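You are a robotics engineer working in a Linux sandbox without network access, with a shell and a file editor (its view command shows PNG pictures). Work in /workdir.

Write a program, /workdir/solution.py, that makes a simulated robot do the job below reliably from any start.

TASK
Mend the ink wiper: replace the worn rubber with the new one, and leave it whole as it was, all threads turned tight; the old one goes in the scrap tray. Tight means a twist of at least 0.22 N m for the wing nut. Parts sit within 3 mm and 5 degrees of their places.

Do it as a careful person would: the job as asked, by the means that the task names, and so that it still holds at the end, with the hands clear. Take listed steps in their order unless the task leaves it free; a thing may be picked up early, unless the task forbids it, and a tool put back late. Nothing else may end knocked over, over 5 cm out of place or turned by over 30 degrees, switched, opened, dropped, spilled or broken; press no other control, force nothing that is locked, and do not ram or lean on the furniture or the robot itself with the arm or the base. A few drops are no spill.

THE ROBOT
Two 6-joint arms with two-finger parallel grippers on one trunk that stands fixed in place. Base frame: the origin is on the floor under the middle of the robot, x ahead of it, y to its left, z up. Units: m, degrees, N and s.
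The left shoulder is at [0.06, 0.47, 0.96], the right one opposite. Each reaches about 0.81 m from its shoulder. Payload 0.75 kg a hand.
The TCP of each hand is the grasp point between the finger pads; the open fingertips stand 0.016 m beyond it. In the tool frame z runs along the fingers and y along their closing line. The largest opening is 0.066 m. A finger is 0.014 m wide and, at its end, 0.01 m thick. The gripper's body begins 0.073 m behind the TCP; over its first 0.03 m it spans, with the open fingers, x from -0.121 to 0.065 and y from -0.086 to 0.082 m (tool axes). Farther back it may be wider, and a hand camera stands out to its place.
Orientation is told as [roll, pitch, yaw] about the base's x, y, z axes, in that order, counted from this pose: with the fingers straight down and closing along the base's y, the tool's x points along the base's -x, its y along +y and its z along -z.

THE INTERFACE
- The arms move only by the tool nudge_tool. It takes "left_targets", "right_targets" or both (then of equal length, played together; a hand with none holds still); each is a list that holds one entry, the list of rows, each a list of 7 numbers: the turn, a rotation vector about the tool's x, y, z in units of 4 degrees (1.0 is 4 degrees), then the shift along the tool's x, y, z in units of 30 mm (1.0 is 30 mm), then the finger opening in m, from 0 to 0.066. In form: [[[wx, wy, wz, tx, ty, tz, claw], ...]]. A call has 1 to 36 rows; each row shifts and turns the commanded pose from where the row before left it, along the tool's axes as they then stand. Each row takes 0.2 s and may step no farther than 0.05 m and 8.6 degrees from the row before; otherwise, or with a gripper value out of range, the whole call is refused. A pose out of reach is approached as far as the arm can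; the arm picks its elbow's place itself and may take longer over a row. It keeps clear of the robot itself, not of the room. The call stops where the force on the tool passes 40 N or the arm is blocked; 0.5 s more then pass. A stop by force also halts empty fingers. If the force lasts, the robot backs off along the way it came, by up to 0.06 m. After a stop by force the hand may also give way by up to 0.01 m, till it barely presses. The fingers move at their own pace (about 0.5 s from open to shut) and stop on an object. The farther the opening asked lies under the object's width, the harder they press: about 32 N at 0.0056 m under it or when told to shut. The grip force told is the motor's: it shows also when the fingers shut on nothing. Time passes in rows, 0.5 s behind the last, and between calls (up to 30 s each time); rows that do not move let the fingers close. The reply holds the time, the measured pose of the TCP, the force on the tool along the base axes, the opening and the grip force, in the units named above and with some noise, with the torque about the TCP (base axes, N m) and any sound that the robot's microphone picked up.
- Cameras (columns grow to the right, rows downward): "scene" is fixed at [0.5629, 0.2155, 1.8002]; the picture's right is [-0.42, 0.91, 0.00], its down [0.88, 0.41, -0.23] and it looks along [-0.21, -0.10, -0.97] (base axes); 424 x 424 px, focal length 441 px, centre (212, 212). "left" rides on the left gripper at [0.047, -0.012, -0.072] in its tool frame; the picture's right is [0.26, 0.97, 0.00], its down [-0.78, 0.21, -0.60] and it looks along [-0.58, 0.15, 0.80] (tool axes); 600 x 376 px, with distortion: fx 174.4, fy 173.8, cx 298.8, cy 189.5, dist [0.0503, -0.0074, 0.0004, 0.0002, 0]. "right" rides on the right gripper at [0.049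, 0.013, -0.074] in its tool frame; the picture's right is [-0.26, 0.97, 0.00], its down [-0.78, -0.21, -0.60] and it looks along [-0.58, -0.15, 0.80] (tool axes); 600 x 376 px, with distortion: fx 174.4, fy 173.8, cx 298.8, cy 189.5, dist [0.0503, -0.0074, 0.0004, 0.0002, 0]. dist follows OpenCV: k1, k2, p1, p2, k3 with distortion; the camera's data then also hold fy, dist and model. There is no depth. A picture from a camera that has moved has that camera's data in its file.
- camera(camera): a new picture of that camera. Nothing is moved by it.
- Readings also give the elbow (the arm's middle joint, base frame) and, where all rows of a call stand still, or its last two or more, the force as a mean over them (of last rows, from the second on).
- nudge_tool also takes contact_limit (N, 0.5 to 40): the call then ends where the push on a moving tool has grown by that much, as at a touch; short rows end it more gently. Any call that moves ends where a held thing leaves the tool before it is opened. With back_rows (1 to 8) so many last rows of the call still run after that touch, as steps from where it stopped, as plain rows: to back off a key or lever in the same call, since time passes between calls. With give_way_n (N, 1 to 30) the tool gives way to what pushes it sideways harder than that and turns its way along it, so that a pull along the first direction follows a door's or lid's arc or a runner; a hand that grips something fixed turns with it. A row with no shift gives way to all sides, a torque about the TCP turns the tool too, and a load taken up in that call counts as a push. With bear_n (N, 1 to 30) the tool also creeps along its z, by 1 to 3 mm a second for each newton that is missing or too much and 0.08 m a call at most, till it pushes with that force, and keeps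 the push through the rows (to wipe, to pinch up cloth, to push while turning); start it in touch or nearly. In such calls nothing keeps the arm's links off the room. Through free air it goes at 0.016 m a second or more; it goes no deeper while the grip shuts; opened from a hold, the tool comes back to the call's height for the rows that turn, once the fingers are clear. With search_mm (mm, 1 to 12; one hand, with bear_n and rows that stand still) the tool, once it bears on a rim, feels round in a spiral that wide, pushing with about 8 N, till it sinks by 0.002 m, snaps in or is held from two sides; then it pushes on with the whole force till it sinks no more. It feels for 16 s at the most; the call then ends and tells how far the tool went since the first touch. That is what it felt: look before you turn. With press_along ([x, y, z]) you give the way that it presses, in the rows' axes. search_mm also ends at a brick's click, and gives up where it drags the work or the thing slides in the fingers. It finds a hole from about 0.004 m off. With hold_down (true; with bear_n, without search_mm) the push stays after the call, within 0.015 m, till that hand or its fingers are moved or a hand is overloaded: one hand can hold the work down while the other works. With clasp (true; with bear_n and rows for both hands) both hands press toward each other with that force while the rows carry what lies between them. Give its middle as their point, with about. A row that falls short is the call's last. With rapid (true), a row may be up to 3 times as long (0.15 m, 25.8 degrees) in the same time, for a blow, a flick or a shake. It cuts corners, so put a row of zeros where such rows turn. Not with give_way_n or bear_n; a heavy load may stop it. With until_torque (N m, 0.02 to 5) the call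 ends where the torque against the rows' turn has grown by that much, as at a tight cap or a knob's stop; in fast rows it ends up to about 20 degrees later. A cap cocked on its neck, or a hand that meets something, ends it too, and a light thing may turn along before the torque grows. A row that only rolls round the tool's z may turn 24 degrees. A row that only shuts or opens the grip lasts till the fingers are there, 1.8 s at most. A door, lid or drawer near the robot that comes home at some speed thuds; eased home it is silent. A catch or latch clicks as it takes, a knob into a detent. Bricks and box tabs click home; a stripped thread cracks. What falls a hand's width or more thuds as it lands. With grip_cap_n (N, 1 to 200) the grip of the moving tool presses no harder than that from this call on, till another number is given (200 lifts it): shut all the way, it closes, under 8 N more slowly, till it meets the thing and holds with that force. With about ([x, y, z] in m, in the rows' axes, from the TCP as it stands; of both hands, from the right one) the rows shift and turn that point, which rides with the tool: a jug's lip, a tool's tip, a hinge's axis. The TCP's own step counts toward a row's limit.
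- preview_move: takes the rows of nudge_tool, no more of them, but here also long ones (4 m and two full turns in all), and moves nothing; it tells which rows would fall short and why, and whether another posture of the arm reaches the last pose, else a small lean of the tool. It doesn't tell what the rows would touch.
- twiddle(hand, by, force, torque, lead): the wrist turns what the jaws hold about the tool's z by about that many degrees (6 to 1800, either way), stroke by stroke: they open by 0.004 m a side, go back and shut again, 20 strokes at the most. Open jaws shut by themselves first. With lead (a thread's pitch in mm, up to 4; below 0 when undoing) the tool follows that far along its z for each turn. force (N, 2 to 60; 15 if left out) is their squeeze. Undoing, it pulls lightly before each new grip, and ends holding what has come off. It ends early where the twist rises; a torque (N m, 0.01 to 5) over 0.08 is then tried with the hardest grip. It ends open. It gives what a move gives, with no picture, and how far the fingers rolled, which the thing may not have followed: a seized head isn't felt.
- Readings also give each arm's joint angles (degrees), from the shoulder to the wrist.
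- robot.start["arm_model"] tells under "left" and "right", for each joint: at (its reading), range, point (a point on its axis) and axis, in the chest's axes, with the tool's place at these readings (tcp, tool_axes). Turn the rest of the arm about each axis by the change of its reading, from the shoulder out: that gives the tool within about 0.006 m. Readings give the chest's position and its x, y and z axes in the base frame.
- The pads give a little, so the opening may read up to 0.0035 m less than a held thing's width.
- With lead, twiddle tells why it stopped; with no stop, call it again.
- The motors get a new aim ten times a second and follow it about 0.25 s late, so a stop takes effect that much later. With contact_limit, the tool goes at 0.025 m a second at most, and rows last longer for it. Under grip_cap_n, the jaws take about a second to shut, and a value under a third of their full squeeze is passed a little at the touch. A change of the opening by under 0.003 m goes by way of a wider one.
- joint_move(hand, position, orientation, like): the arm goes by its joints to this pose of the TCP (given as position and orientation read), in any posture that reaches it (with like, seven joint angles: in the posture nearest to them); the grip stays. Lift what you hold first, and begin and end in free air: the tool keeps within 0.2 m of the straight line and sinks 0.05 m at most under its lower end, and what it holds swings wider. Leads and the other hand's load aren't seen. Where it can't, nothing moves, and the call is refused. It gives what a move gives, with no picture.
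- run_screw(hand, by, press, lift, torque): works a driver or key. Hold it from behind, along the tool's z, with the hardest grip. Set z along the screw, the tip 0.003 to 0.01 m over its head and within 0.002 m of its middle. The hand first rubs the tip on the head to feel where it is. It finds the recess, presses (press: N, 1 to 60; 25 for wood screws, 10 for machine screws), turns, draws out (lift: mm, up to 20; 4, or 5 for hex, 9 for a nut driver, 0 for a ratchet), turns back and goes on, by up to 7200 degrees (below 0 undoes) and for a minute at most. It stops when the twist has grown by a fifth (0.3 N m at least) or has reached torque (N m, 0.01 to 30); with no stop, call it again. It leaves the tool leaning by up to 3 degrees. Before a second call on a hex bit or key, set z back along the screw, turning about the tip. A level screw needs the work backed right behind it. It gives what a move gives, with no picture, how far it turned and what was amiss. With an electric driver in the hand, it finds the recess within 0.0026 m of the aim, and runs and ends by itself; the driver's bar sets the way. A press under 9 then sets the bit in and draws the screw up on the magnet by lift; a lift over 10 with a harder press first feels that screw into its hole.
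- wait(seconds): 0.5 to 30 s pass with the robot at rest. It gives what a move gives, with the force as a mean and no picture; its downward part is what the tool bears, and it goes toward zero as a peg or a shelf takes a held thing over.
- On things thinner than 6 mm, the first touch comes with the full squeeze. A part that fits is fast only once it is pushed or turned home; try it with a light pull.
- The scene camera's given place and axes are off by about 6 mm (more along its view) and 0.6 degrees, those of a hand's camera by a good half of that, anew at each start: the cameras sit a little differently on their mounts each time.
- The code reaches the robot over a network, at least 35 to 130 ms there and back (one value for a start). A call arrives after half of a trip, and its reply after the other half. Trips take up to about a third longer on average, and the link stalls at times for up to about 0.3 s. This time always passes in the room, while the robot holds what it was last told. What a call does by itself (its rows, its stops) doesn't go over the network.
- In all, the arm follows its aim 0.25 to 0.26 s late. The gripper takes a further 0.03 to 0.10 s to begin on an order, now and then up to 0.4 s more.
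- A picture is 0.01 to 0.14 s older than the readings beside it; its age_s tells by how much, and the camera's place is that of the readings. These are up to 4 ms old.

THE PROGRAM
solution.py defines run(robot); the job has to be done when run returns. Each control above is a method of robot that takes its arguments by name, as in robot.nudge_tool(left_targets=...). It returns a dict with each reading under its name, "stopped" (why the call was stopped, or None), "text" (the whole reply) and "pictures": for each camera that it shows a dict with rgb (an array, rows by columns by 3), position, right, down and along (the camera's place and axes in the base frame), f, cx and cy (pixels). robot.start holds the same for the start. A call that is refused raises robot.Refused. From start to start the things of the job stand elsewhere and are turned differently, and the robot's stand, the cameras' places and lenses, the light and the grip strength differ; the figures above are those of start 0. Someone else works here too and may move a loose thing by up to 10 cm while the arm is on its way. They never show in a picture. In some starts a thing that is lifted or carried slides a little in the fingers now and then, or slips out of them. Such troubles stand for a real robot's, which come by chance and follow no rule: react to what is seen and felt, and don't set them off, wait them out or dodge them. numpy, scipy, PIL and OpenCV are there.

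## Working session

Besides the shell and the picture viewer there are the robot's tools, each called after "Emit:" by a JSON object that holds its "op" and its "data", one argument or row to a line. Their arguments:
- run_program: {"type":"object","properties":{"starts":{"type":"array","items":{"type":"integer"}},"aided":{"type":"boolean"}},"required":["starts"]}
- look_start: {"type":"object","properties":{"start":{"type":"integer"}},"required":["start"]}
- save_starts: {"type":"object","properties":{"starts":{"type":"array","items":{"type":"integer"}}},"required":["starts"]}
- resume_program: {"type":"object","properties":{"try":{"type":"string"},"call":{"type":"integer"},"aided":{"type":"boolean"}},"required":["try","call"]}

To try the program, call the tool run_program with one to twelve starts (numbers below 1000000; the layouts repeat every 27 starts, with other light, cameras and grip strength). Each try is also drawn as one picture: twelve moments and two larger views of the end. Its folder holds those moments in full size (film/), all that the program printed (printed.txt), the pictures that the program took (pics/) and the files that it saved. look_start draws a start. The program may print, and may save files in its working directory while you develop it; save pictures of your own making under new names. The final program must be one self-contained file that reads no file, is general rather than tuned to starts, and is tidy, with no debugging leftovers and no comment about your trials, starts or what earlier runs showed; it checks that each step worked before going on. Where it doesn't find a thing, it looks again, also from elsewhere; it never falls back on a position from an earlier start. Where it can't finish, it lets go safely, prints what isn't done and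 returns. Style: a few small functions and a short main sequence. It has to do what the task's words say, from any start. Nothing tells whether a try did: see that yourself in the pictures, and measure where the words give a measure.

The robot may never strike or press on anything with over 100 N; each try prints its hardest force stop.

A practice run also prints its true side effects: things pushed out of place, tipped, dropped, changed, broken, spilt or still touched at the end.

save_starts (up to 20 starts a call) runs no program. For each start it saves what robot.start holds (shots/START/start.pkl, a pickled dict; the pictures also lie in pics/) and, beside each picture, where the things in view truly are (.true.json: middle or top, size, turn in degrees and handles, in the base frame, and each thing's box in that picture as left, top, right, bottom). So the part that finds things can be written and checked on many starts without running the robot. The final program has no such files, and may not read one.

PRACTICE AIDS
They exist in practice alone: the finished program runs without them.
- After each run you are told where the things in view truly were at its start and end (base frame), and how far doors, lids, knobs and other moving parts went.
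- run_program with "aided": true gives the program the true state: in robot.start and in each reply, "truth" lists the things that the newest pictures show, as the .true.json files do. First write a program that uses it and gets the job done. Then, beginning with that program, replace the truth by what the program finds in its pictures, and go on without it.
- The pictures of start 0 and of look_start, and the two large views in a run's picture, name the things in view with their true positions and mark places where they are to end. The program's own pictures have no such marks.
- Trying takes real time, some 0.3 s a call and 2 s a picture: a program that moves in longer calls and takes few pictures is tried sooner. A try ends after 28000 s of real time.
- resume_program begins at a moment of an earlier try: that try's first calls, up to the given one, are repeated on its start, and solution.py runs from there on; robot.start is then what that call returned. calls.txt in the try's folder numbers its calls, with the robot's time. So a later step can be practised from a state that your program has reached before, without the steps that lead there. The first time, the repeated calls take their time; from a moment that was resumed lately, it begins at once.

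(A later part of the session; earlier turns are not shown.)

```bash
cd /workdir; python3 -c "
import json
S={}
for s in range(27):
    T={}
    for c in ['scene','left','right']:
        for t in json.load(open(f'shots/{s}/pics/000_{c}.true.json'))['things']:
            T[(t['name'],tuple(t.get('centre',t.get('top',[0,0,0]))))]=t
    print(s,' | '.join(f\"{k[0][:9]} {k[1][0]:.3f},{k[1][1]:.3f},{k[1][2]:.3f} {t['yaw']:.0f}\"+(f\" t{t['tilt']}\" if t.get('tilt') else '') for k,t in sorted(T.items()) if k[0] in ('clamp bar','new rubber','scrap tray','spares board')), [ t for k,t in T.items() if k[0] not in ('clamp bar','new rubber','scrap tray','spares board','tray','wing nut','worn rubber','wiper handle')])
    for k,t in T.items(): S.setdefault(k[0],set()).add((tuple(t.get('size',[])),tuple(t.get('foot_top_z',[])) if k[0]!='new rubber' else ()))
print(S)
"
```

```text
0 clamp bar 0.469,0.049,0.772 -92 | new rubbe 0.415,0.430,0.771 -156 t8 | scrap tra 0.466,-0.150,0.765 -83 | spares bo 0.417,0.368,0.759 -93 []
1 clamp bar 0.418,-0.002,0.772 -35 | new rubbe 0.289,0.233,0.769 -122 t4 | scrap tra 0.351,-0.257,0.765 -104 | spares bo 0.333,0.253,0.759 -103 [{'name': 'rubber band', 'centre': [0.408, -0.431, 0.751], 'size': [0.046, 0.025, 0.002], 'yaw': -90.0, 'tilt': 0, 'foot_top_z': [0.75, 0.752], 'box': [133, 157, 159, 170]}, {'name': 'cord offcut', 'centre': [0.461, -0.432, 0.752], 'corners': [[0.492, -0.427, 0.752], [0.434, -0.414, 0.752], [0.438, -0.424, 0.752], [0.486, -0.436, 0.752]], 'top_z': 0.752, 'box': [158, 173, 178, 201]}, {'name': 'jar lid', 'centre': [0.514, -0.476, 0.813], 'size': [0.057, 0.057, 0.016], 'yaw': -90.0, 'tilt': 0, 'foot_top_z': [0.805, 0.821], 'box': [119, 220, 146, 236]}, {'name': 'lead connector', 'centre': [0.688, -0.289, 0.755], 'size': [0.026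, 0.014, 0.01], 'yaw': 95.0, 'tilt': 0, 'foot_top_z': [0.75, 0.76], 'box': [268, 246, 280, 254]}, {'name': 'plastic sleeve', 'centre': [0.748, -0.024, 0.84], 'corners': [[0.773, -0.149, 0.84], [0.767, 0.101, 0.84], [0.723, 0.1, 0.84], [0.729, -0.15, 0.84]], 'top_z': 0.84, 'box': [338, 276, 426, 300]}, {'name': 'plastic sleeve', 'centre': [0.749, -0.024, 0.84], 'corners': [[0.775, -0.148, 0.84], [0.767, 0.102, 0.84], [0.723, 0.1, 0.84], [0.731, -0.15, 0.84]], 'top_z': 0.84, 'box': [338, 277, 427, 300]}, {'name': 'sleeve block', 'centre': [0.75, -0.025, 0.837], 'size': [0.246, 0.038, 0.005], 'yaw': -88.0, 'tilt': 0, 'foot_top_z': [0.835, 0.84], 'box': [337, 275, 424, 298]}]
2 clamp bar 0.463,0.024,0.772 -114 | new rubbe 0.527,0.165,0.761 179 t13 | scrap tra 0.481,-0.182,0.765 -81 | spares bo 0.432,0.280,0.759 -89 []
3 clamp bar 0.383,0.027,0.772 -75 | new rubbe 0.418,0.330,0.772 -117 | scrap tra 0.430,-0.169,0.765 -77 | spares bo 0.405,0.332,0.759 -85 [{'name': 'foam offcut', 'centre': [0.635, 0.344, 0.752], 'corners': [[0.726, 0.384, 0.752], [0.558, 0.425, 0.752], [0.545, 0.282, 0.752], [0.709, 0.287, 0.752]], 'top_z': 0.752}, {'name': 'flowered cloth', 'centre': [0.643, 0.411, 0.753], 'corners': [[0.715, 0.472, 0.752], [0.535, 0.525, 0.753], [0.525, 0.322, 0.751], [0.699, 0.339, 0.755]], 'top_z': 0.757, 'box': [499, 143, 579, 218]}, {'name': 'cloth scrap', 'centre': [0.526, 0.508, 0.751], 'corners': [[0.563, 0.524, 0.751], [0.499, 0.554, 0.751], [0.504, 0.491, 0.751], [0.543, 0.464, 0.751]], 'top_z': 0.751, 'box': [605, 133, 615, 139]}, {'name': 'rubber band', 'centre': [0.458, -0.331, 0.751], 'size': [0.046, 0.025, 0.002], 'yaw': -90.0, 'tilt': 0, 'foot_top_z': [0.75, 0.752]}]
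4 clamp bar 0.385,0.027,0.772 -75 | new rubbe 0.469,0.241,0.772 -48 | scrap tra 0.443,-0.182,0.765 -82 | spares bo 0.454,0.326,0.759 -104 [{'name': 'rubber band', 'centre': [0.509, -0.331, 0.751], 'size': [0.046, 0.025, 0.002], 'yaw': -90.0, 'tilt': 0, 'foot_top_z': [0.75, 0.752], 'box': [233, 202, 247, 211]}, {'name': 'cord offcut', 'centre': [0.561, -0.332, 0.752], 'corners': [[0.592, -0.327, 0.752], [0.534, -0.314, 0.752], [0.538, -0.324, 0.752], [0.586, -0.335, 0.752]], 'top_z': 0.752, 'box': [243, 213, 254, 231]}, {'name': 'rubber band', 'centre': [0.53, -0.405, 0.754], 'size': [0.051, 0.027, 0.002], 'yaw': -90.0, 'tilt': 3, 'foot_top_z': [0.752, 0.756]}, {'name': 'rubber band', 'centre': [0.532, -0.401, 0.752], 'size': [0.052, 0.036, 0.002], 'yaw': -90.0, 'tilt': 3, 'foot_top_z': [0.75, 0.754]}, {'name': 'jar lid', 'centre': [0.614, -0.376, 0.813], 'size': [0.057, 0.057, 0.016], 'yaw': -90.0, 'tilt': 0, 'foot_top_z': [0.805, 0.821], 'box': [220, 249, 246, 269]}, {'name': 'rubber band', 'centre': [0.539, -0.4, 0.755], 'size': [0.035, 0.043, 0.002], 'yaw': -90.0, 'tilt': 3, 'foot_top_z': [0.752, 0.757]}, {'name': 'rubber band', 'centre': [0.538, -0.399, 0.751], 'size': [0.058, 0.042, 0.002], 'yaw': -90.0, 'tilt': 0, 'foot_top_z': [0.75, 0.752]}]
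5 clamp bar 0.545,0.132,0.772 -88 | new rubbe 0.444,0.167,0.754 103 | scrap tra 0.515,-0.120,0.765 -95 | spares bo 0.487,0.402,0.759 -93 [{'name': 'cloth scrap', 'centre': [0.626, 0.558, 0.751], 'corners': [[0.663, 0.574, 0.751], [0.599, 0.604, 0.751], [0.604, 0.541, 0.751], [0.643, 0.514, 0.751]], 'top_z': 0.751}, {'name': 'flowered cloth', 'centre': [0.743, 0.462, 0.753], 'corners': [[0.815, 0.522, 0.752], [0.635, 0.575, 0.753], [0.625, 0.372, 0.751], [0.799, 0.389, 0.755]], 'top_z': 0.757, 'box': [487, 209, 570, 240]}, {'name': 'foam offcut', 'centre': [0.735, 0.394, 0.752], 'corners': [[0.826, 0.434, 0.752], [0.658, 0.475, 0.752], [0.645, 0.332, 0.752], [0.809, 0.337, 0.752]], 'top_z': 0.752, 'box': [474, 210, 496, 236]}]
6 clamp bar 0.431,0.027,0.772 -86 | new rubbe 0.458,0.262,0.762 143 | scrap tra 0.410,-0.228,0.765 -113 | spares bo 0.379,0.281,0.759 -73 [{'name': 'foam offcut', 'centre': [0.635, 0.294, 0.752], 'corners': [[0.726, 0.334, 0.752], [0.558, 0.375, 0.752], [0.545, 0.232, 0.752], [0.709, 0.237, 0.752]], 'top_z': 0.752, 'box': [479, 145, 502, 165]}, {'name': 'flowered cloth', 'centre': [0.643, 0.361, 0.753], 'corners': [[0.715, 0.422, 0.752], [0.535, 0.475, 0.753], [0.525, 0.272, 0.751], [0.699, 0.289, 0.755]], 'top_z': 0.757, 'box': [491, 112, 615, 166]}, {'name': 'cloth scrap', 'centre': [0.526, 0.458, 0.751], 'corners': [[0.563, 0.474, 0.751], [0.499, 0.504, 0.751], [0.504, 0.441, 0.751], [0.543, 0.414, 0.751]], 'top_z': 0.751, 'box': [599, 102, 615, 114]}, {'name': 'rubber band', 'centre': [0.458, -0.381, 0.751], 'size': [0.046, 0.025, 0.002], 'yaw': -90.0, 'tilt': 0, 'foot_top_z': [0.75, 0.752]}, {'name': 'cord offcut', 'centre': [0.511, -0.382, 0.752], 'corners': [[0.542, -0.377, 0.752], [0.484, -0.364, 0.752], [0.488, -0.374, 0.752], [0.536, -0.386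, 0.752]], 'top_z': 0.752}, {'name': 'jar lid', 'centre': [0.564, -0.426, 0.813], 'size': [0.057, 0.057, 0.016], 'yaw': -90.0, 'tilt': 0, 'foot_top_z': [0.805, 0.821], 'box': [207, 225, 216, 239]}]
7 clamp bar 0.480,0.080,0.772 -103 | new rubbe 0.510,0.340,0.770 22 t6 | scrap tra 0.590,-0.094,0.765 -89 | spares bo 0.549,0.382,0.759 -107 [{'name': 'rubber band', 'centre': [0.609, -0.281, 0.751], 'size': [0.046, 0.025, 0.002], 'yaw': -90.0, 'tilt': 0, 'foot_top_z': [0.75, 0.752], 'box': [252, 216, 268, 223]}]
8 clamp bar 0.417,-0.057,0.772 -48 | new rubbe 0.369,0.295,0.772 89 | scrap tra 0.338,-0.272,0.765 -93 | spares bo 0.342,0.217,0.759 -85 [{'name': 'rubber band', 'centre': [0.409, -0.431, 0.751], 'size': [0.046, 0.025, 0.002], 'yaw': -90.0, 'tilt': 0, 'foot_top_z': [0.75, 0.752], 'box': [198, 157, 221, 169]}, {'name': 'cord offcut', 'centre': [0.461, -0.432, 0.752], 'corners': [[0.492, -0.427, 0.752], [0.434, -0.414, 0.752], [0.438, -0.424, 0.752], [0.486, -0.435, 0.752]], 'top_z': 0.752, 'box': [216, 172, 224, 183]}, {'name': 'jar lid', 'centre': [0.514, -0.476, 0.813], 'size': [0.057, 0.057, 0.016], 'yaw': -90.0, 'tilt': 0, 'foot_top_z': [0.805, 0.821], 'box': [198, 220, 216, 238]}, {'name': 'pigment jar', 'centre': [0.514, -0.476, 0.784], 'size': [0.056, 0.056, 0.068], 'yaw': -90.0, 'tilt': 0, 'foot_top_z': [0.75, 0.818]}, {'name': 'rubber band', 'centre': [0.439, -0.5, 0.755], 'size': [0.035, 0.043, 0.002], 'yaw': -90.0, 'tilt': 3, 'foot_top_z': [0.752, 0.757], 'box': [177, 175, 196, 192]}, {'name': 'rubber band', 'centre': [0.438, -0.499, 0.751], 'size': [0.058, 0.042, 0.002], 'yaw': -90.0, 'tilt': 0, 'foot_top_z': [0.75, 0.752], 'box': [174, 172, 200, 191]}, {'name': 'rubber band', 'centre': [0.432, -0.501, 0.752], 'size': [0.052, 0.036, 0.002], 'yaw': -90.0, 'tilt':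 3, 'foot_top_z': [0.75, 0.754], 'box': [172, 173, 198, 188]}]
9 clamp bar 0.503,0.070,0.772 -130 | new rubbe 0.591,0.280,0.768 166 t15 | scrap tra 0.578,-0.169,0.765 -104 | spares bo 0.551,0.331,0.759 -87 [{'name': 'rubber band', 'centre': [0.608, -0.331, 0.751], 'size': [0.046, 0.025, 0.002], 'yaw': -90.0, 'tilt': 0, 'foot_top_z': [0.75, 0.752], 'box': [260, 228, 276, 234]}]
10 clamp bar 0.381,0.166,0.772 -93 | new rubbe 0.384,0.393,0.768 83 t12 | scrap tra 0.465,-0.055,0.765 -84 | spares bo 0.452,0.407,0.759 -78 [{'name': 'cloth scrap', 'centre': [0.576, 0.558, 0.751], 'corners': [[0.613, 0.574, 0.751], [0.549, 0.604, 0.751], [0.554, 0.541, 0.751], [0.593, 0.514, 0.751]], 'top_z': 0.751}, {'name': 'flowered cloth', 'centre': [0.693, 0.461, 0.753], 'corners': [[0.765, 0.522, 0.752], [0.585, 0.575, 0.753], [0.575, 0.372, 0.751], [0.749, 0.389, 0.755]], 'top_z': 0.757, 'box': [483, 205, 560, 262]}, {'name': 'foam offcut', 'centre': [0.685, 0.394, 0.752], 'corners': [[0.776, 0.434, 0.752], [0.608, 0.475, 0.752], [0.595, 0.332, 0.752], [0.759, 0.337, 0.752]], 'top_z': 0.752, 'box': [473, 212, 497, 229]}]
11 clamp bar 0.499,0.095,0.772 -110 | new rubbe 0.478,0.326,0.762 -179 | scrap tra 0.522,-0.165,0.765 -77 | spares bo 0.486,0.349,0.759 -104 []
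12 clamp bar 0.420,-0.064,0.772 -43 | new rubbe 0.288,0.116,0.764 91 t24 | scrap tra 0.416,-0.328,0.765 -81 | spares bo 0.368,0.217,0.759 -93 [{'name': 'rubber band', 'centre': [0.459, -0.481, 0.751], 'size': [0.046, 0.025, 0.002], 'yaw': -90.0, 'tilt': 0, 'foot_top_z': [0.75, 0.752]}, {'name': 'cord offcut', 'centre': [0.511, -0.482, 0.752], 'corners': [[0.542, -0.477, 0.752], [0.484, -0.464, 0.752], [0.488, -0.474, 0.752], [0.536, -0.485, 0.752]], 'top_z': 0.752}]
13 clamp bar 0.438,0.073,0.772 -77 | new rubbe 0.542,0.386,0.762 -16 | scrap tra 0.540,-0.128,0.765 -105 | spares bo 0.473,0.368,0.759 -101 []
14 clamp bar 0.410,0.001,0.772 -113 | new rubbe 0.436,0.320,0.768 -129 t4 | scrap tra 0.478,-0.192,0.765 -83 [{'name': 'rubber band', 'centre': [0.508, -0.381, 0.751], 'size': [0.046, 0.025, 0.002], 'yaw': -90.0, 'tilt': 0, 'foot_top_z': [0.75, 0.752]}, {'name': 'cord offcut', 'centre': [0.561, -0.382, 0.752], 'corners': [[0.592, -0.377, 0.752], [0.534, -0.364, 0.752], [0.538, -0.374, 0.752], [0.586, -0.386, 0.752]], 'top_z': 0.752}, {'name': 'jar lid', 'centre': [0.614, -0.426, 0.813], 'size': [0.057, 0.057, 0.016], 'yaw': -90.0, 'tilt': 0, 'foot_top_z': [0.805, 0.821], 'box': [202, 221, 214, 237]}, {'name': 'rubber band', 'centre': [0.539, -0.45, 0.755], 'size': [0.035, 0.043, 0.002], 'yaw': -90.0, 'tilt': 3, 'foot_top_z': [0.752, 0.757]}, {'name': 'rubber band', 'centre': [0.532, -0.451, 0.752], 'size': [0.052, 0.036, 0.002], 'yaw': -90.0, 'tilt': 3, 'foot_top_z': [0.75, 0.754]}, {'name': 'rubber band', 'centre': [0.53, -0.455, 0.754], 'size': [0.051, 0.027, 0.002], 'yaw': -90.0, 'tilt': 3, 'foot_top_z': [0.752, 0.756]}, {'name': 'rubber band', 'centre': [0.538, -0.449, 0.751], 'size': [0.058, 0.042, 0.002], 'yaw': -90.0, 'tilt': 0, 'foot_top_z': [0.75, 0.752]}, {'name':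 'pigment jar', 'centre': [0.614, -0.426, 0.784], 'size': [0.056, 0.056, 0.068], 'yaw': -90.0, 'tilt': 0, 'foot_top_z': [0.75, 0.818], 'box': [208, 206, 223, 222]}]
15 clamp bar 0.454,-0.070,0.772 -106 | new rubbe 0.411,0.220,0.768 -121 t4 | scrap tra 0.430,-0.280,0.765 -107 | spares bo 0.365,0.225,0.759 -94 [{'name': 'rubber band', 'centre': [0.458, -0.431, 0.751], 'size': [0.046, 0.025, 0.002], 'yaw': -90.0, 'tilt': 0, 'foot_top_z': [0.75, 0.752], 'box': [200, 168, 221, 179]}, {'name': 'cord offcut', 'centre': [0.511, -0.432, 0.752], 'corners': [[0.542, -0.427, 0.752], [0.484, -0.414, 0.752], [0.488, -0.424, 0.752], [0.536, -0.436, 0.752]], 'top_z': 0.752}, {'name': 'jar lid', 'centre': [0.564, -0.476, 0.813], 'size': [0.057, 0.057, 0.016], 'yaw': -90.0, 'tilt': 0, 'foot_top_z': [0.805, 0.821], 'box': [195, 219, 213, 239]}, {'name': 'foam offcut', 'centre': [0.635, 0.244, 0.752], 'corners': [[0.726, 0.284, 0.752], [0.558, 0.325, 0.752], [0.545, 0.182, 0.752], [0.709, 0.187, 0.752]], 'top_z': 0.752, 'box': [506, 135, 526, 141]}, {'name': 'pigment jar', 'centre': [0.564, -0.476, 0.784], 'size': [0.056, 0.056, 0.068], 'yaw': -90.0, 'tilt': 0, 'foot_top_z': [0.75, 0.818]}, {'name': 'rubber band', 'centre': [0.489, -0.5, 0.755], 'size': [0.035, 0.043, 0.002], 'yaw': -90.0, 'tilt': 3, 'foot_top_z': [0.752, 0.757], 'box': [182, 184, 196, 196]}, {'name': 'rubber band', 'centre': [0.482, -0.501, 0.752], 'size': [0.052, 0.036, 0.002], 'yaw': -90.0, 'tilt': 3, 'foot_top_z': [0.75, 0.754], 'box': [178, 183, 200, 195]}]
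16 clamp bar 0.407,0.021,0.772 -43 | new rubbe 0.341,0.282,0.769 94 t5 | scrap tra 0.410,-0.178,0.765 -106 | spares bo 0.382,0.313,0.759 -97 [{'name': 'rubber band', 'centre': [0.459, -0.381, 0.751], 'size': [0.046, 0.025, 0.002], 'yaw': -90.0, 'tilt': 0, 'foot_top_z': [0.75, 0.752], 'box': [212, 179, 230, 189]}, {'name': 'cord offcut', 'centre': [0.511, -0.382, 0.752], 'corners': [[0.542, -0.377, 0.752], [0.484, -0.364, 0.752], [0.488, -0.374, 0.752], [0.536, -0.385, 0.752]], 'top_z': 0.752}, {'name': 'jar lid', 'centre': [0.564, -0.426, 0.813], 'size': [0.057, 0.057, 0.016], 'yaw': -90.0, 'tilt': 0, 'foot_top_z': [0.805, 0.821], 'box': [206, 228, 217, 243]}, {'name': 'rubber band', 'centre': [0.489, -0.45, 0.755], 'size': [0.035, 0.043, 0.002], 'yaw': -90.0, 'tilt': 3, 'foot_top_z': [0.752, 0.757], 'box': [194, 193, 208, 203]}, {'name': 'rubber band', 'centre': [0.482, -0.451, 0.752], 'size': [0.052, 0.036, 0.002], 'yaw': -90.0, 'tilt': 3, 'foot_top_z': [0.75, 0.754], 'box': [191, 191, 210, 202]}, {'name': 'rubber band', 'centre': [0.48, -0.455, 0.754], 'size': [0.051, 0.027, 0.002], 'yaw': -90.0, 'tilt': 3, 'foot_top_z': [0.752, 0.756], 'box': [190, 192, 208, 201]}]
17 clamp bar 0.474,0.097,0.772 -65 | new rubbe 0.448,0.448,0.769 -152 t13 | scrap tra 0.467,-0.146,0.765 -73 | spares bo 0.454,0.355,0.759 -96 [{'name': 'cloth scrap', 'centre': [0.576, 0.508, 0.751], 'corners': [[0.613, 0.524, 0.751], [0.549, 0.554, 0.751], [0.554, 0.491, 0.751], [0.593, 0.464, 0.751]], 'top_z': 0.751}, {'name': 'flowered cloth', 'centre': [0.693, 0.412, 0.753], 'corners': [[0.765, 0.472, 0.752], [0.585, 0.525, 0.753], [0.575, 0.322, 0.751], [0.749, 0.339, 0.755]], 'top_z': 0.757, 'box': [470, 216, 541, 239]}, {'name': 'foam offcut', 'centre': [0.685, 0.344, 0.752], 'corners': [[0.776, 0.384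, 0.752], [0.608, 0.425, 0.752], [0.595, 0.282, 0.752], [0.759, 0.287, 0.752]], 'top_z': 0.752, 'box': [459, 210, 473, 222]}]
18 clamp bar 0.403,-0.113,0.772 -103 | new rubbe 0.372,0.150,0.769 -117 t5 | scrap tra 0.399,-0.327,0.765 -73 | spares bo 0.404,0.185,0.759 -96 [{'name': 'foam offcut', 'centre': [0.635, 0.194, 0.752], 'corners': [[0.726, 0.234, 0.752], [0.558, 0.275, 0.752], [0.545, 0.132, 0.752], [0.709, 0.137, 0.752]], 'top_z': 0.752, 'box': [479, 114, 504, 152]}, {'name': 'flowered cloth', 'centre': [0.643, 0.261, 0.753], 'corners': [[0.715, 0.322, 0.752], [0.535, 0.375, 0.753], [0.525, 0.172, 0.751], [0.699, 0.189, 0.755]], 'top_z': 0.757, 'box': [492, 71, 616, 154]}, {'name': 'cloth scrap', 'centre': [0.526, 0.358, 0.751], 'corners': [[0.563, 0.374, 0.751], [0.499, 0.404, 0.751], [0.504, 0.341, 0.751], [0.543, 0.314, 0.751]], 'top_z': 0.751, 'box': [605, 64, 616, 74]}, {'name': 'rubber band', 'centre': [0.458, -0.481, 0.751], 'size': [0.046, 0.025, 0.002], 'yaw': -90.0, 'tilt': 0, 'foot_top_z': [0.75, 0.752]}]
19 clamp bar 0.437,0.093,0.772 -130 | new rubbe 0.399,0.392,0.769 158 t6 | scrap tra 0.399,-0.182,0.765 -79 | spares bo 0.389,0.344,0.759 -82 [{'name': 'rubber band', 'centre': [0.459, -0.331, 0.751], 'size': [0.046, 0.025, 0.002], 'yaw': -90.0, 'tilt': 0, 'foot_top_z': [0.75, 0.752]}, {'name': 'cord offcut', 'centre': [0.511, -0.332, 0.752], 'corners': [[0.542, -0.327, 0.752], [0.484, -0.314, 0.752], [0.488, -0.324, 0.752], [0.536, -0.335, 0.752]], 'top_z': 0.752}, {'name': 'jar lid', 'centre': [0.564, -0.376, 0.813], 'size': [0.057, 0.057, 0.016], 'yaw': -90.0, 'tilt': 0, 'foot_top_z': [0.805, 0.821], 'box': [180, 250, 193, 267]}, {'name': 'rubber band', 'centre': [0.489, -0.4, 0.755], 'size': [0.035, 0.043, 0.002], 'yaw': -90.0, 'tilt': 3, 'foot_top_z':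 [0.752, 0.757]}, {'name': 'rubber band', 'centre': [0.482, -0.401, 0.752], 'size': [0.052, 0.036, 0.002], 'yaw': -90.0, 'tilt': 3, 'foot_top_z': [0.75, 0.754]}, {'name': 'rubber band', 'centre': [0.488, -0.399, 0.751], 'size': [0.058, 0.042, 0.002], 'yaw': -90.0, 'tilt': 0, 'foot_top_z': [0.75, 0.752]}, {'name': 'rubber band', 'centre': [0.48, -0.405, 0.754], 'size': [0.051, 0.027, 0.002], 'yaw': -90.0, 'tilt': 3, 'foot_top_z': [0.752, 0.756]}]
20 clamp bar 0.409,0.079,0.772 -90 | new rubbe 0.326,0.322,0.770 -91 t5 | scrap tra 0.398,-0.176,0.765 -91 | spares bo 0.362,0.360,0.759 -96 [{'name': 'cord offcut', 'centre': [0.511, -0.332, 0.752], 'corners': [[0.542, -0.327, 0.752], [0.484, -0.314, 0.752], [0.488, -0.324, 0.752], [0.536, -0.335, 0.752]], 'top_z': 0.752}, {'name': 'jar lid', 'centre': [0.564, -0.376, 0.813], 'size': [0.057, 0.057, 0.016], 'yaw': -90.0, 'tilt': 0, 'foot_top_z': [0.805, 0.821], 'box': [181, 247, 191, 261]}, {'name': 'pigment jar', 'centre': [0.564, -0.376, 0.784], 'size': [0.056, 0.056, 0.068], 'yaw': -90.0, 'tilt': 0, 'foot_top_z': [0.75, 0.818], 'box': [189, 230, 201, 248]}]
21 clamp bar 0.485,-0.057,0.772 -104 | new rubbe 0.425,0.225,0.768 -117 t4 | scrap tra 0.462,-0.297,0.765 -73 | spares bo 0.435,0.205,0.759 -83 [{'name': 'foam offcut', 'centre': [0.685, 0.194, 0.752], 'corners': [[0.776, 0.234, 0.752], [0.608, 0.275, 0.752], [0.595, 0.132, 0.752], [0.759, 0.137, 0.752]], 'top_z': 0.752}, {'name': 'rubber band', 'centre': [0.508, -0.481, 0.751], 'size': [0.046, 0.025, 0.002], 'yaw': -90.0, 'tilt': 0, 'foot_top_z': [0.75, 0.752]}, {'name': 'cloth scrap', 'centre': [0.576, 0.358, 0.751], 'corners': [[0.613, 0.374, 0.751], [0.549, 0.404, 0.751], [0.554, 0.341, 0.751], [0.593, 0.314, 0.751]], 'top_z': 0.751, 'box': [579, 106, 615, 126]}, {'name':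 'flowered cloth', 'centre': [0.693, 0.261, 0.753], 'corners': [[0.765, 0.322, 0.752], [0.585, 0.375, 0.753], [0.575, 0.172, 0.751], [0.749, 0.189, 0.755]], 'top_z': 0.757, 'box': [515, 120, 613, 138]}]
22 clamp bar 0.442,0.033,0.772 -71 | new rubbe 0.511,0.268,0.765 92 t15 | scrap tra 0.476,-0.223,0.765 -115 | spares bo 0.441,0.280,0.759 -98 [{'name': 'rubber band', 'centre': [0.509, -0.381, 0.751], 'size': [0.046, 0.025, 0.002], 'yaw': -90.0, 'tilt': 0, 'foot_top_z': [0.75, 0.752]}]
23 clamp bar 0.416,-0.120,0.772 -42 | new rubbe 0.458,0.165,0.769 -86 t4 | scrap tra 0.454,-0.328,0.765 -86 | spares bo 0.438,0.196,0.759 -101 [{'name': 'rubber band', 'centre': [0.508, -0.481, 0.751], 'size': [0.046, 0.025, 0.002], 'yaw': -90.0, 'tilt': 0, 'foot_top_z': [0.75, 0.752]}, {'name': 'cord offcut', 'centre': [0.561, -0.482, 0.752], 'corners': [[0.592, -0.477, 0.752], [0.534, -0.464, 0.752], [0.538, -0.474, 0.752], [0.586, -0.486, 0.752]], 'top_z': 0.752}, {'name': 'foam offcut', 'centre': [0.685, 0.194, 0.752], 'corners': [[0.776, 0.234, 0.752], [0.608, 0.275, 0.752], [0.595, 0.132, 0.752], [0.759, 0.137, 0.752]], 'top_z': 0.752, 'box': [460, 216, 486, 225]}]
24 clamp bar 0.460,0.069,0.772 -87 | new rubbe 0.418,0.308,0.768 120 t4 | scrap tra 0.408,-0.184,0.765 -105 | spares bo 0.387,0.308,0.759 -105 [{'name': 'foam offcut', 'centre': [0.635, 0.294, 0.752], 'corners': [[0.726, 0.334, 0.752], [0.558, 0.375, 0.752], [0.545, 0.232, 0.752], [0.709, 0.237, 0.752]], 'top_z': 0.752, 'box': [448, 152, 467, 162]}, {'name': 'flowered cloth', 'centre': [0.643, 0.362, 0.753], 'corners': [[0.715, 0.422, 0.752], [0.535, 0.475, 0.753], [0.525, 0.272, 0.751], [0.699, 0.289, 0.755]], 'top_z': 0.757, 'box': [460, 115, 603, 170]}, {'name': 'cloth scrap', 'centre': [0.526, 0.458, 0.751], 'corners':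 [[0.563, 0.474, 0.751], [0.499, 0.504, 0.751], [0.504, 0.441, 0.751], [0.543, 0.414, 0.751]], 'top_z': 0.751, 'box': [564, 95, 615, 122]}, {'name': 'rubber band', 'centre': [0.459, -0.381, 0.751], 'size': [0.046, 0.025, 0.002], 'yaw': -90.0, 'tilt': 0, 'foot_top_z': [0.75, 0.752], 'box': [171, 184, 190, 193]}]
25 clamp bar 0.521,0.109,0.772 -71 | new rubbe 0.394,0.346,0.771 139 t8 | scrap tra 0.465,-0.125,0.765 -94 | spares bo 0.433,0.402,0.759 -97 [{'name': 'foam offcut', 'centre': [0.685, 0.394, 0.752], 'corners': [[0.776, 0.434, 0.752], [0.608, 0.475, 0.752], [0.595, 0.332, 0.752], [0.759, 0.337, 0.752]], 'top_z': 0.752, 'box': [475, 200, 494, 219]}, {'name': 'flowered cloth', 'centre': [0.693, 0.461, 0.753], 'corners': [[0.765, 0.522, 0.752], [0.585, 0.575, 0.753], [0.575, 0.372, 0.751], [0.749, 0.389, 0.755]], 'top_z': 0.757}, {'name': 'rubber band', 'centre': [0.509, -0.281, 0.751], 'size': [0.046, 0.025, 0.002], 'yaw': -90.0, 'tilt': 0, 'foot_top_z': [0.75, 0.752], 'box': [239, 198, 255, 205]}, {'name': 'cloth scrap', 'centre': [0.576, 0.558, 0.751], 'corners': [[0.613, 0.574, 0.751], [0.549, 0.604, 0.751], [0.554, 0.541, 0.751], [0.593, 0.514, 0.751]], 'top_z': 0.751}]
26 clamp bar 0.485,-0.125,0.772 -120 | new rubbe 0.402,0.089,0.772 -105 | scrap tra 0.429,-0.320,0.765 -97 | spares bo 0.370,0.161,0.759 -85 [{'name': 'foam offcut', 'centre': [0.635, 0.194, 0.752], 'corners': [[0.726, 0.234, 0.752], [0.558, 0.275, 0.752], [0.545, 0.132, 0.752], [0.709, 0.137, 0.752]], 'top_z': 0.752, 'box': [509, 139, 531, 146]}, {'name': 'rubber band', 'centre': [0.459, -0.481, 0.751], 'size': [0.046, 0.025, 0.002], 'yaw': -90.0, 'tilt': 0, 'foot_top_z': [0.75, 0.752]}, {'name': 'flowered cloth', 'centre': [0.643, 0.262, 0.753], 'corners': [[0.715, 0.322, 0.752], [0.535, 0.375,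 0.753], [0.525, 0.172, 0.751], [0.699, 0.189, 0.755]], 'top_z': 0.757, 'box': [526, 110, 615, 148]}, {'name': 'cord offcut', 'centre': [0.511, -0.482, 0.752], 'corners': [[0.542, -0.477, 0.752], [0.484, -0.464, 0.752], [0.488, -0.474, 0.752], [0.536, -0.485, 0.752]], 'top_z': 0.752}, {'name': 'cloth scrap', 'centre': [0.526, 0.358, 0.751], 'corners': [[0.563, 0.374, 0.751], [0.499, 0.404, 0.751], [0.504, 0.341, 0.751], [0.543, 0.314, 0.751]], 'top_z': 0.751}, {'name': 'jar lid', 'centre': [0.564, -0.526, 0.813], 'size': [0.057, 0.057, 0.016], 'yaw': -90.0, 'tilt': 0, 'foot_top_z': [0.805, 0.821]}, {'name': 'rubber band', 'centre': [0.489, -0.55, 0.755], 'size': [0.035, 0.043, 0.002], 'yaw': -90.0, 'tilt': 3, 'foot_top_z': [0.752, 0.757]}]
{'wiper handle': {((0.18, 0.075, 0.033), (0.75, 0.783))}, 'new rubber': {((0.18, 0.05, 0.008), ())}, 'clamp bar': {((0.18, 0.026, 0.008), (0.768, 0.776))}, 'wing nut': {((0.034, 0.015, 0.019), (0.776, 0.795))}, 'worn rubber': {((0.18, 0.05, 0.008), (0.76, 0.768))}, 'tray': {((0.104, 0.224), ())}, 'scrap tray': {((0.11, 0.23, 0.03), (0.75, 0.78))}, 'spares board': {((0.22, 0.16, 0.018), (0.75, 0.768))}, 'rubber band': {((0.051, 0.027, 0.002), (0.752, 0.756)), ((0.046, 0.025, 0.002), (0.75, 0.752)), ((0.058, 0.042, 0.002), (0.75, 0.752)), ((0.052, 0.036, 0.002), (0.75, 0.754)), ((0.035, 0.043, 0.002), (0.752, 0.757))}, 'cord offcut': {((), ())}, 'jar lid': {((0.057, 0.057, 0.016), (0.805, 0.821))}, 'lead connector': {((0.026, 0.014, 0.01), (0.75, 0.76))}, 'plastic sleeve': {((), ())}, 'sleeve block': {((0.246, 0.038, 0.005), (0.835, 0.84))}, 'foam offcut': {((), ())}, 'flowered cloth': {((), ())}, 'cloth scrap': {((), ())}, 'pigment jar': {((0.056, 0.056, 0.068), (0.75, 0.818))}}
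```

```bash
cd /workdir; cat > dev/lib0.py <<'EOF'
import numpy as np, cv2, pickle, time
from scipy.spatial.transform import Rotation as Rot
R0=np.diag([-1.,1,-1])
def rpy(r,p,y): return Rot.from_euler('xyz',[r,p,y],degrees=True).as_matrix()@R0
def pose(rep,h): return np.array(rep[h+'_position']), rpy(*rep[h+'_orientation'])
def rows_between(p,R,q,S,w,step=0.04,turn=8.0):
    rv=Rot.from_matrix(R.T@S).as_rotvec()
    n=max(1,int(np.ceil(np.linalg.norm(q-p)/step)),int(np.ceil(np.degrees(np.linalg.norm(rv))/turn)))
    rows=[];C=R
    for i in range(n):
        rows.append([*map(float,np.degrees(rv/n)/4),*map(float,C.T@(q-p)/n/0.03),float(w)])
        C=C@Rot.from_rotvec(rv/n).as_matrix()
    return rows
def thing(rep,name):
    return [t for t in rep['truth'] if t['name']==name]
def show(rep,h,tag=''):
    print(tag,'t',rep['t'],rep[h+'_position'],rep[h+'_orientation'],'F',rep[h+'_wrist_force'],'T',rep[h+'_torque'],'w',rep[h+'_width'],rep[h+'_gripper_force'],rep['stopped'],list(rep.get('pictures',{})))
EOF
cat > dev/e1.py <<'EOF'
def run(robot):
    rep=robot.start
    print([ (t['name'],t.get('centre')) for t in rep['truth']])
    c=np.array(thing(rep,'clamp bar')[0]['centre'])
    h='left'
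    log=[]
    def go(q,S,w=0.066):
        nonlocal rep
        p,R=pose(rep,h)
        rep=robot.nudge_tool(**{h+'_targets':[rows_between(p,R,np.array(q),S,w)]})
        show(rep,h,str(np.round(q,4)))
        log.append(rep)
    def pic(c=h):
        r=robot.camera(camera=c); log.append(r); return r
    p,R=pose(rep,'right')
    rep=robot.nudge_tool(right_targets=[rows_between(p,R,np.array([0.3,-0.35,1.05]),R,0.066)])
    print(rep['text']); print(rep.keys())
    go(c+[0,0,0.12],rpy(0,0,0)); r=pic(); print(r['text'],r.keys())
    go(c+[0,0,0.12],rpy(0,0,0))
    go(c+[0,0,0.12],rpy(0,0,0))
    go(c+[0,0,0.06],rpy(0,0,0)); pic()
    go(c+[0,0.055,0.05],rpy(0,0,0)); pic()
    go(c+[0,0.055,0.05],rpy(0,0,-90)); pic()
    go(c+[0,0.055,0.05],rpy(0,0,-90),0.02); pic()
    go(c+[0,0.055,0.05],rpy(0,0,-90),0.0); pic()
    go(c+[0,0,0.06],rpy(0,0,0),0.066)
    go(c+[-0.04,0,0.06],rpy(0,-20,0)); pic()
    pic('scene')
    pickle.dump(log,open('log.pkl','wb'))
EOF
cat dev/lib0.py dev/e1.py > solution.py
```

```text
(no output)
```

Emit:
{"op": "run_program", "data": {
  "starts": [0],
  "aided": true
}}

```text
start 0: the program ran to its end; ended at 18 s after 19 calls; force stops 0; side effects: none; picture: runs/003_start0/film.png
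truly, at the start (base frame, m): wiper handle middle [0.492, 0.048, 0.767], turned -92.0 degrees; new rubber middle [0.415, 0.43, 0.771], turned -156.0 degrees; clamp bar middle [0.469, 0.049, 0.772], turned -92.0 degrees; wing nut middle [0.471, 0.104, 0.785], turned -92.0 degrees; wing nut middle [0.467, -0.006, 0.785], turned -92.0 degrees; worn rubber middle [0.458, 0.05, 0.764], turned -92.0 degrees; tray top [0.466, -0.15, 0.754], turned -83.0 degrees; scrap tray middle [0.466, -0.15, 0.765], turned -83.0 degrees; spares board middle [0.417, 0.368, 0.759], turned -93.0 degrees
truly, at the end (base frame, m): wiper handle middle [0.492, 0.048, 0.767], turned -92.0 degrees; new rubber middle [0.415, 0.43, 0.771], turned -156.0 degrees; clamp bar middle [0.469, 0.049, 0.772], turned -92.0 degrees; wing nut middle [0.471, 0.104, 0.785], turned -92.0 degrees; wing nut middle [0.467, -0.006, 0.785], turned -92.0 degrees; worn rubber middle [0.458, 0.05, 0.764], turned -92.0 degrees; tray top [0.466, -0.15, 0.754], turned -83.0 degrees; scrap tray middle [0.466, -0.15, 0.765], turned -83.0 degrees; spares board middle [0.417, 0.368, 0.759], turned -93.0 degrees; cardboard sheet middle [0.425, -0.49, 0.752], turned -90.0 degrees; masking tape wad middle [0.482, -0.465, 0.758], turned -115.0 degrees; rubber band middle [0.508, -0.331, 0.751], turned -90.0 degrees; bottle cap middle [0.604, -0.503, 0.89], turned -162.0 degrees; rubber band middle [0.53, -0.405, 0.754], turned -90.0 degrees; rubber band middle [0.532, -0.401, 0.752], turned -90.0 degrees; rubber band middle [0.539, -0.4, 0.755], turned -90.0 degrees
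 -0.2]
left_wrist_force: [-0.6, 0.8, -1.1]
left_torque: [-0.06, -0.02, -0.03]
left_width: 0.0658
left_gripper_force: 0.0
left_joint angles: [50.3, 7.3, 0.0, 81.7, 0.0, 91.8, 50.0]
left_elbow: [0.1242, 0.3969, 1.2493]
right_position: [0.3035, -0.3486, 1.0513]
right_orientation: [-0.4, 0.4, 0.0]
right_wrist_force: [3.9, 1.2, 2.8]
right_torque: [0.05, 0.01, -0.02]
right_width: 0.0658
right_gripper_force: 0.0
right_joint angles: [26.6, -16.0, 0.0, 108.6, -0.1, 88.0, 26.6]
right_elbow: [0.0376, -0.4798, 1.2654]
right joints allow a turn about the tool's z of: [140.0, -200.0]
chest position: [-0.0, -0.0, 0.9599]
chest axes: [[1.0, 0.0, 0.0], [0.0, 1.0, 0.0], [0.0, 0.0, 1.0]]
dict_keys(['stopped', 'text', 't', 'left_position', 'left_orientation', 'left_wrist_force', 'left_torque', 'left_width', 'left_gripper_force', 'left_joint angles', 'left_elbow', 'right_position', 'right_orientation', 'right_wrist_force', 'right_torque', 'right_width', 'right_gripper_force', 'right_joint angles', 'right_elbow', "right joints allow a turn about the tool's z of", 'chest position', 'chest axes', 'truth', 'pictures'])
[0.469 0.049 0.892] t 4.0 [0.4678, 0.0515, 0.89] [0.3, 0.5, 0.1] F [-8.0, 8.3, -1.5] T [0.02, -0.07, -0.06] w 0.0658 0.1 None []
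taken dict_keys(['stopped', 'text', 'taken', 'truth', 'pictures'])
[0.469 0.049 0.892] t 4.9 [0.4713, 0.048, 0.8947] [-0.4, -0.1, 0.1] F [-7.8, 7.7, 0.0] T [-0.12, -0.13, -0.01] w 0.0658 0.0 None []
[0.469 0.049 0.892] t 5.7 [0.4698, 0.0491, 0.8817] [0.4, 0.7, 0.1] F [1.9, -0.4, -1.5] T [-0.13, -0.07, -0.03] w 0.0658 0.1 None []
[0.469 0.049 0.832] t 6.8 [0.4673, 0.0501, 0.8268] [0.8, 0.4, -0.3] F [11.9, -12.2, -1.6] T [0.09, 0.17, -0.01] w 0.0658 0.0 None []
[0.469 0.104 0.822] t 8.0 [0.4682, 0.1025, 0.8239] [-0.2, -0.3, 0.3] F [9.1, -7.5, -2.0] T [0.17, 0.09, -0.01] w 0.0658 0.0 None []
[0.469 0.104 0.822] t 11.1 [0.4677, 0.1019, 0.8244] [0.2, -0.5, -89.7] F [-0.8, 0.9, -2.2] T [-0.02, -0.05, 0.04] w 0.0658 0.0 None []
[0.469 0.104 0.822] t 12.0 [0.4682, 0.1023, 0.8252] [0.3, -0.4, -90.5] F [-3.0, 2.5, -0.8] T [-0.13, -0.03, 0.04] w 0.02 0.1 None []
[0.469 0.104 0.822] t 13.4 [0.4714, 0.1028, 0.8289] [0.5, -0.3, -90.4] F [-5.9, 4.3, 0.2] T [-0.04, -0.04, -0.02] w 0.0 24.0 None []
[0.469 0.049 0.832] t 16.5 [0.4708, 0.0508, 0.832] [0.0, -0.2, 0.2] F [-9.4, 9.9, 0.5] T [-0.15, -0.07, -0.03] w 0.066 0.1 None []
[0.429 0.049 0.832] t 17.7 [0.4271, 0.0495, 0.8175] [1.4, -18.8, -0.1] F [4.8, -7.8, -2.5] T [0.08, 0.07, 0.1] w 0.066 0.1 None []
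```

```bash
cd /workdir; ls runs/003_start0 runs/003_start0/pics runs/003_start0/film; cat runs/003_start0/calls.txt | cut -c1-200
```

```text
runs/003_start0:
calls.txt
film
film.png
log.pkl
pics
printed.txt
solution.py

runs/003_start0/film:
00_0s.png
01_0s.png
02_6s.png
03_6s.png
04_11s.png
05_11s.png
06_17s.png
07_17s.png
08_18s.png
09_18s.png
10_18s.png
11_18s.png

runs/003_start0/pics:
000_left.json
000_left.png
000_right.json
000_right.png
000_scene.json
000_scene.png
003_left.json
003_left.png
008_left.json
008_left.png
010_left.json
010_left.png
013_left.json
013_left.png
015_left.json
015_left.png
017_left.json
017_left.png
021_left.json
021_left.png
022_scene.json
022_scene.png
1 2.0 s nudge_tool
2 4.0 s nudge_tool
3 4.1 s camera
4 4.9 s nudge_tool
5 5.7 s nudge_tool
6 6.8 s nudge_tool
7 6.9 s camera
8 8.0 s nudge_tool
9 8.1 s camera
10 11.1 s nudge_tool
11 11.2 s camera
12 12.0 s nudge_tool
13 12.1 s camera
14 13.4 s nudge_tool
15 13.5 s camera
16 16.5 s nudge_tool
17 17.7 s nudge_tool
18 17.8 s camera
19 17.9 s camera
```

View /workdir/runs/003_start0/film.png

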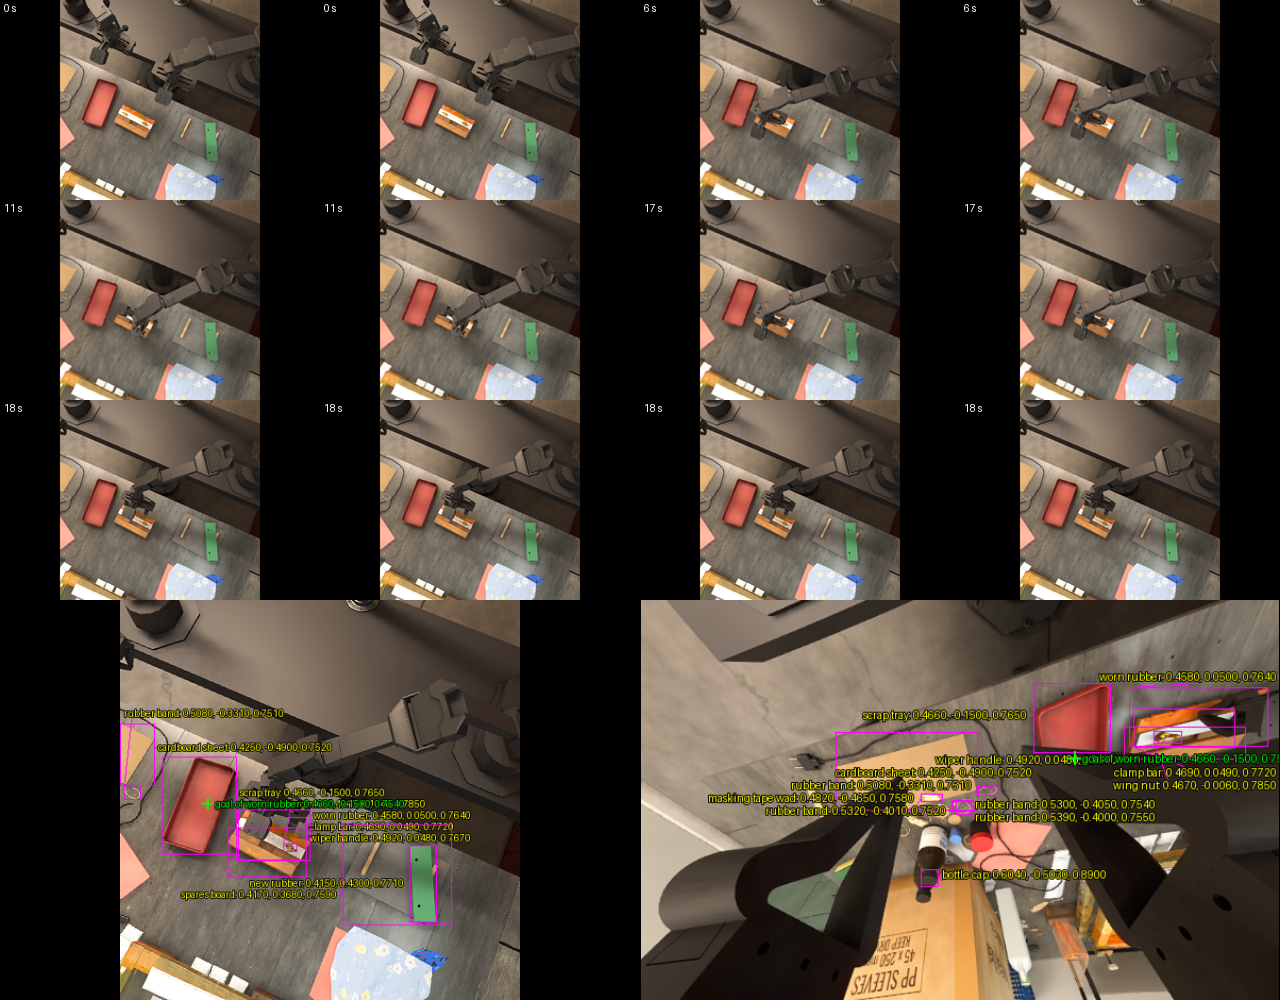

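```bash
cd /workdir; cat > dev/mont.py <<'EOF'
import sys,cv2,numpy as np
# mont.py out cols scale files...
out,cols,sc=sys.argv[1],int(sys.argv[2]),float(sys.argv[3])
ims=[]
for f in sys.argv[4:]:
    im=cv2.imread(f); im=cv2.resize(im,None,fx=sc,fy=sc,interpolation=cv2.INTER_CUBIC if sc>1 else cv2.INTER_AREA)
    cv2.putText(im,f.split('/')[-1][:-4],(5,16),0,0.55,(0,255,255),1); ims.append(im)
H=max(i.shape[0] for i in ims);W=max(i.shape[1] for i in ims)
ims=[cv2.copyMakeBorder(i,0,H-i.shape[0],0,W-i.shape[1],0) for i in ims]
while len(ims)%cols: ims.append(ims[0]*0)
cv2.imwrite(out,np.vstack([np.hstack(ims[i:i+cols]) for i in range(0,len(ims),cols)]))
EOF
P=runs/003_start0/pics; python3 dev/mont.py dev/a.png 2 1.3 $P/003_left.png $P/008_left.png $P/010_left.png $P/013_left.png $P/015_left.png $P/017_left.png;  python3 dev/mont.py dev/b.png 1 2.5 $P/021_left.png
```

```text
(no output)
```

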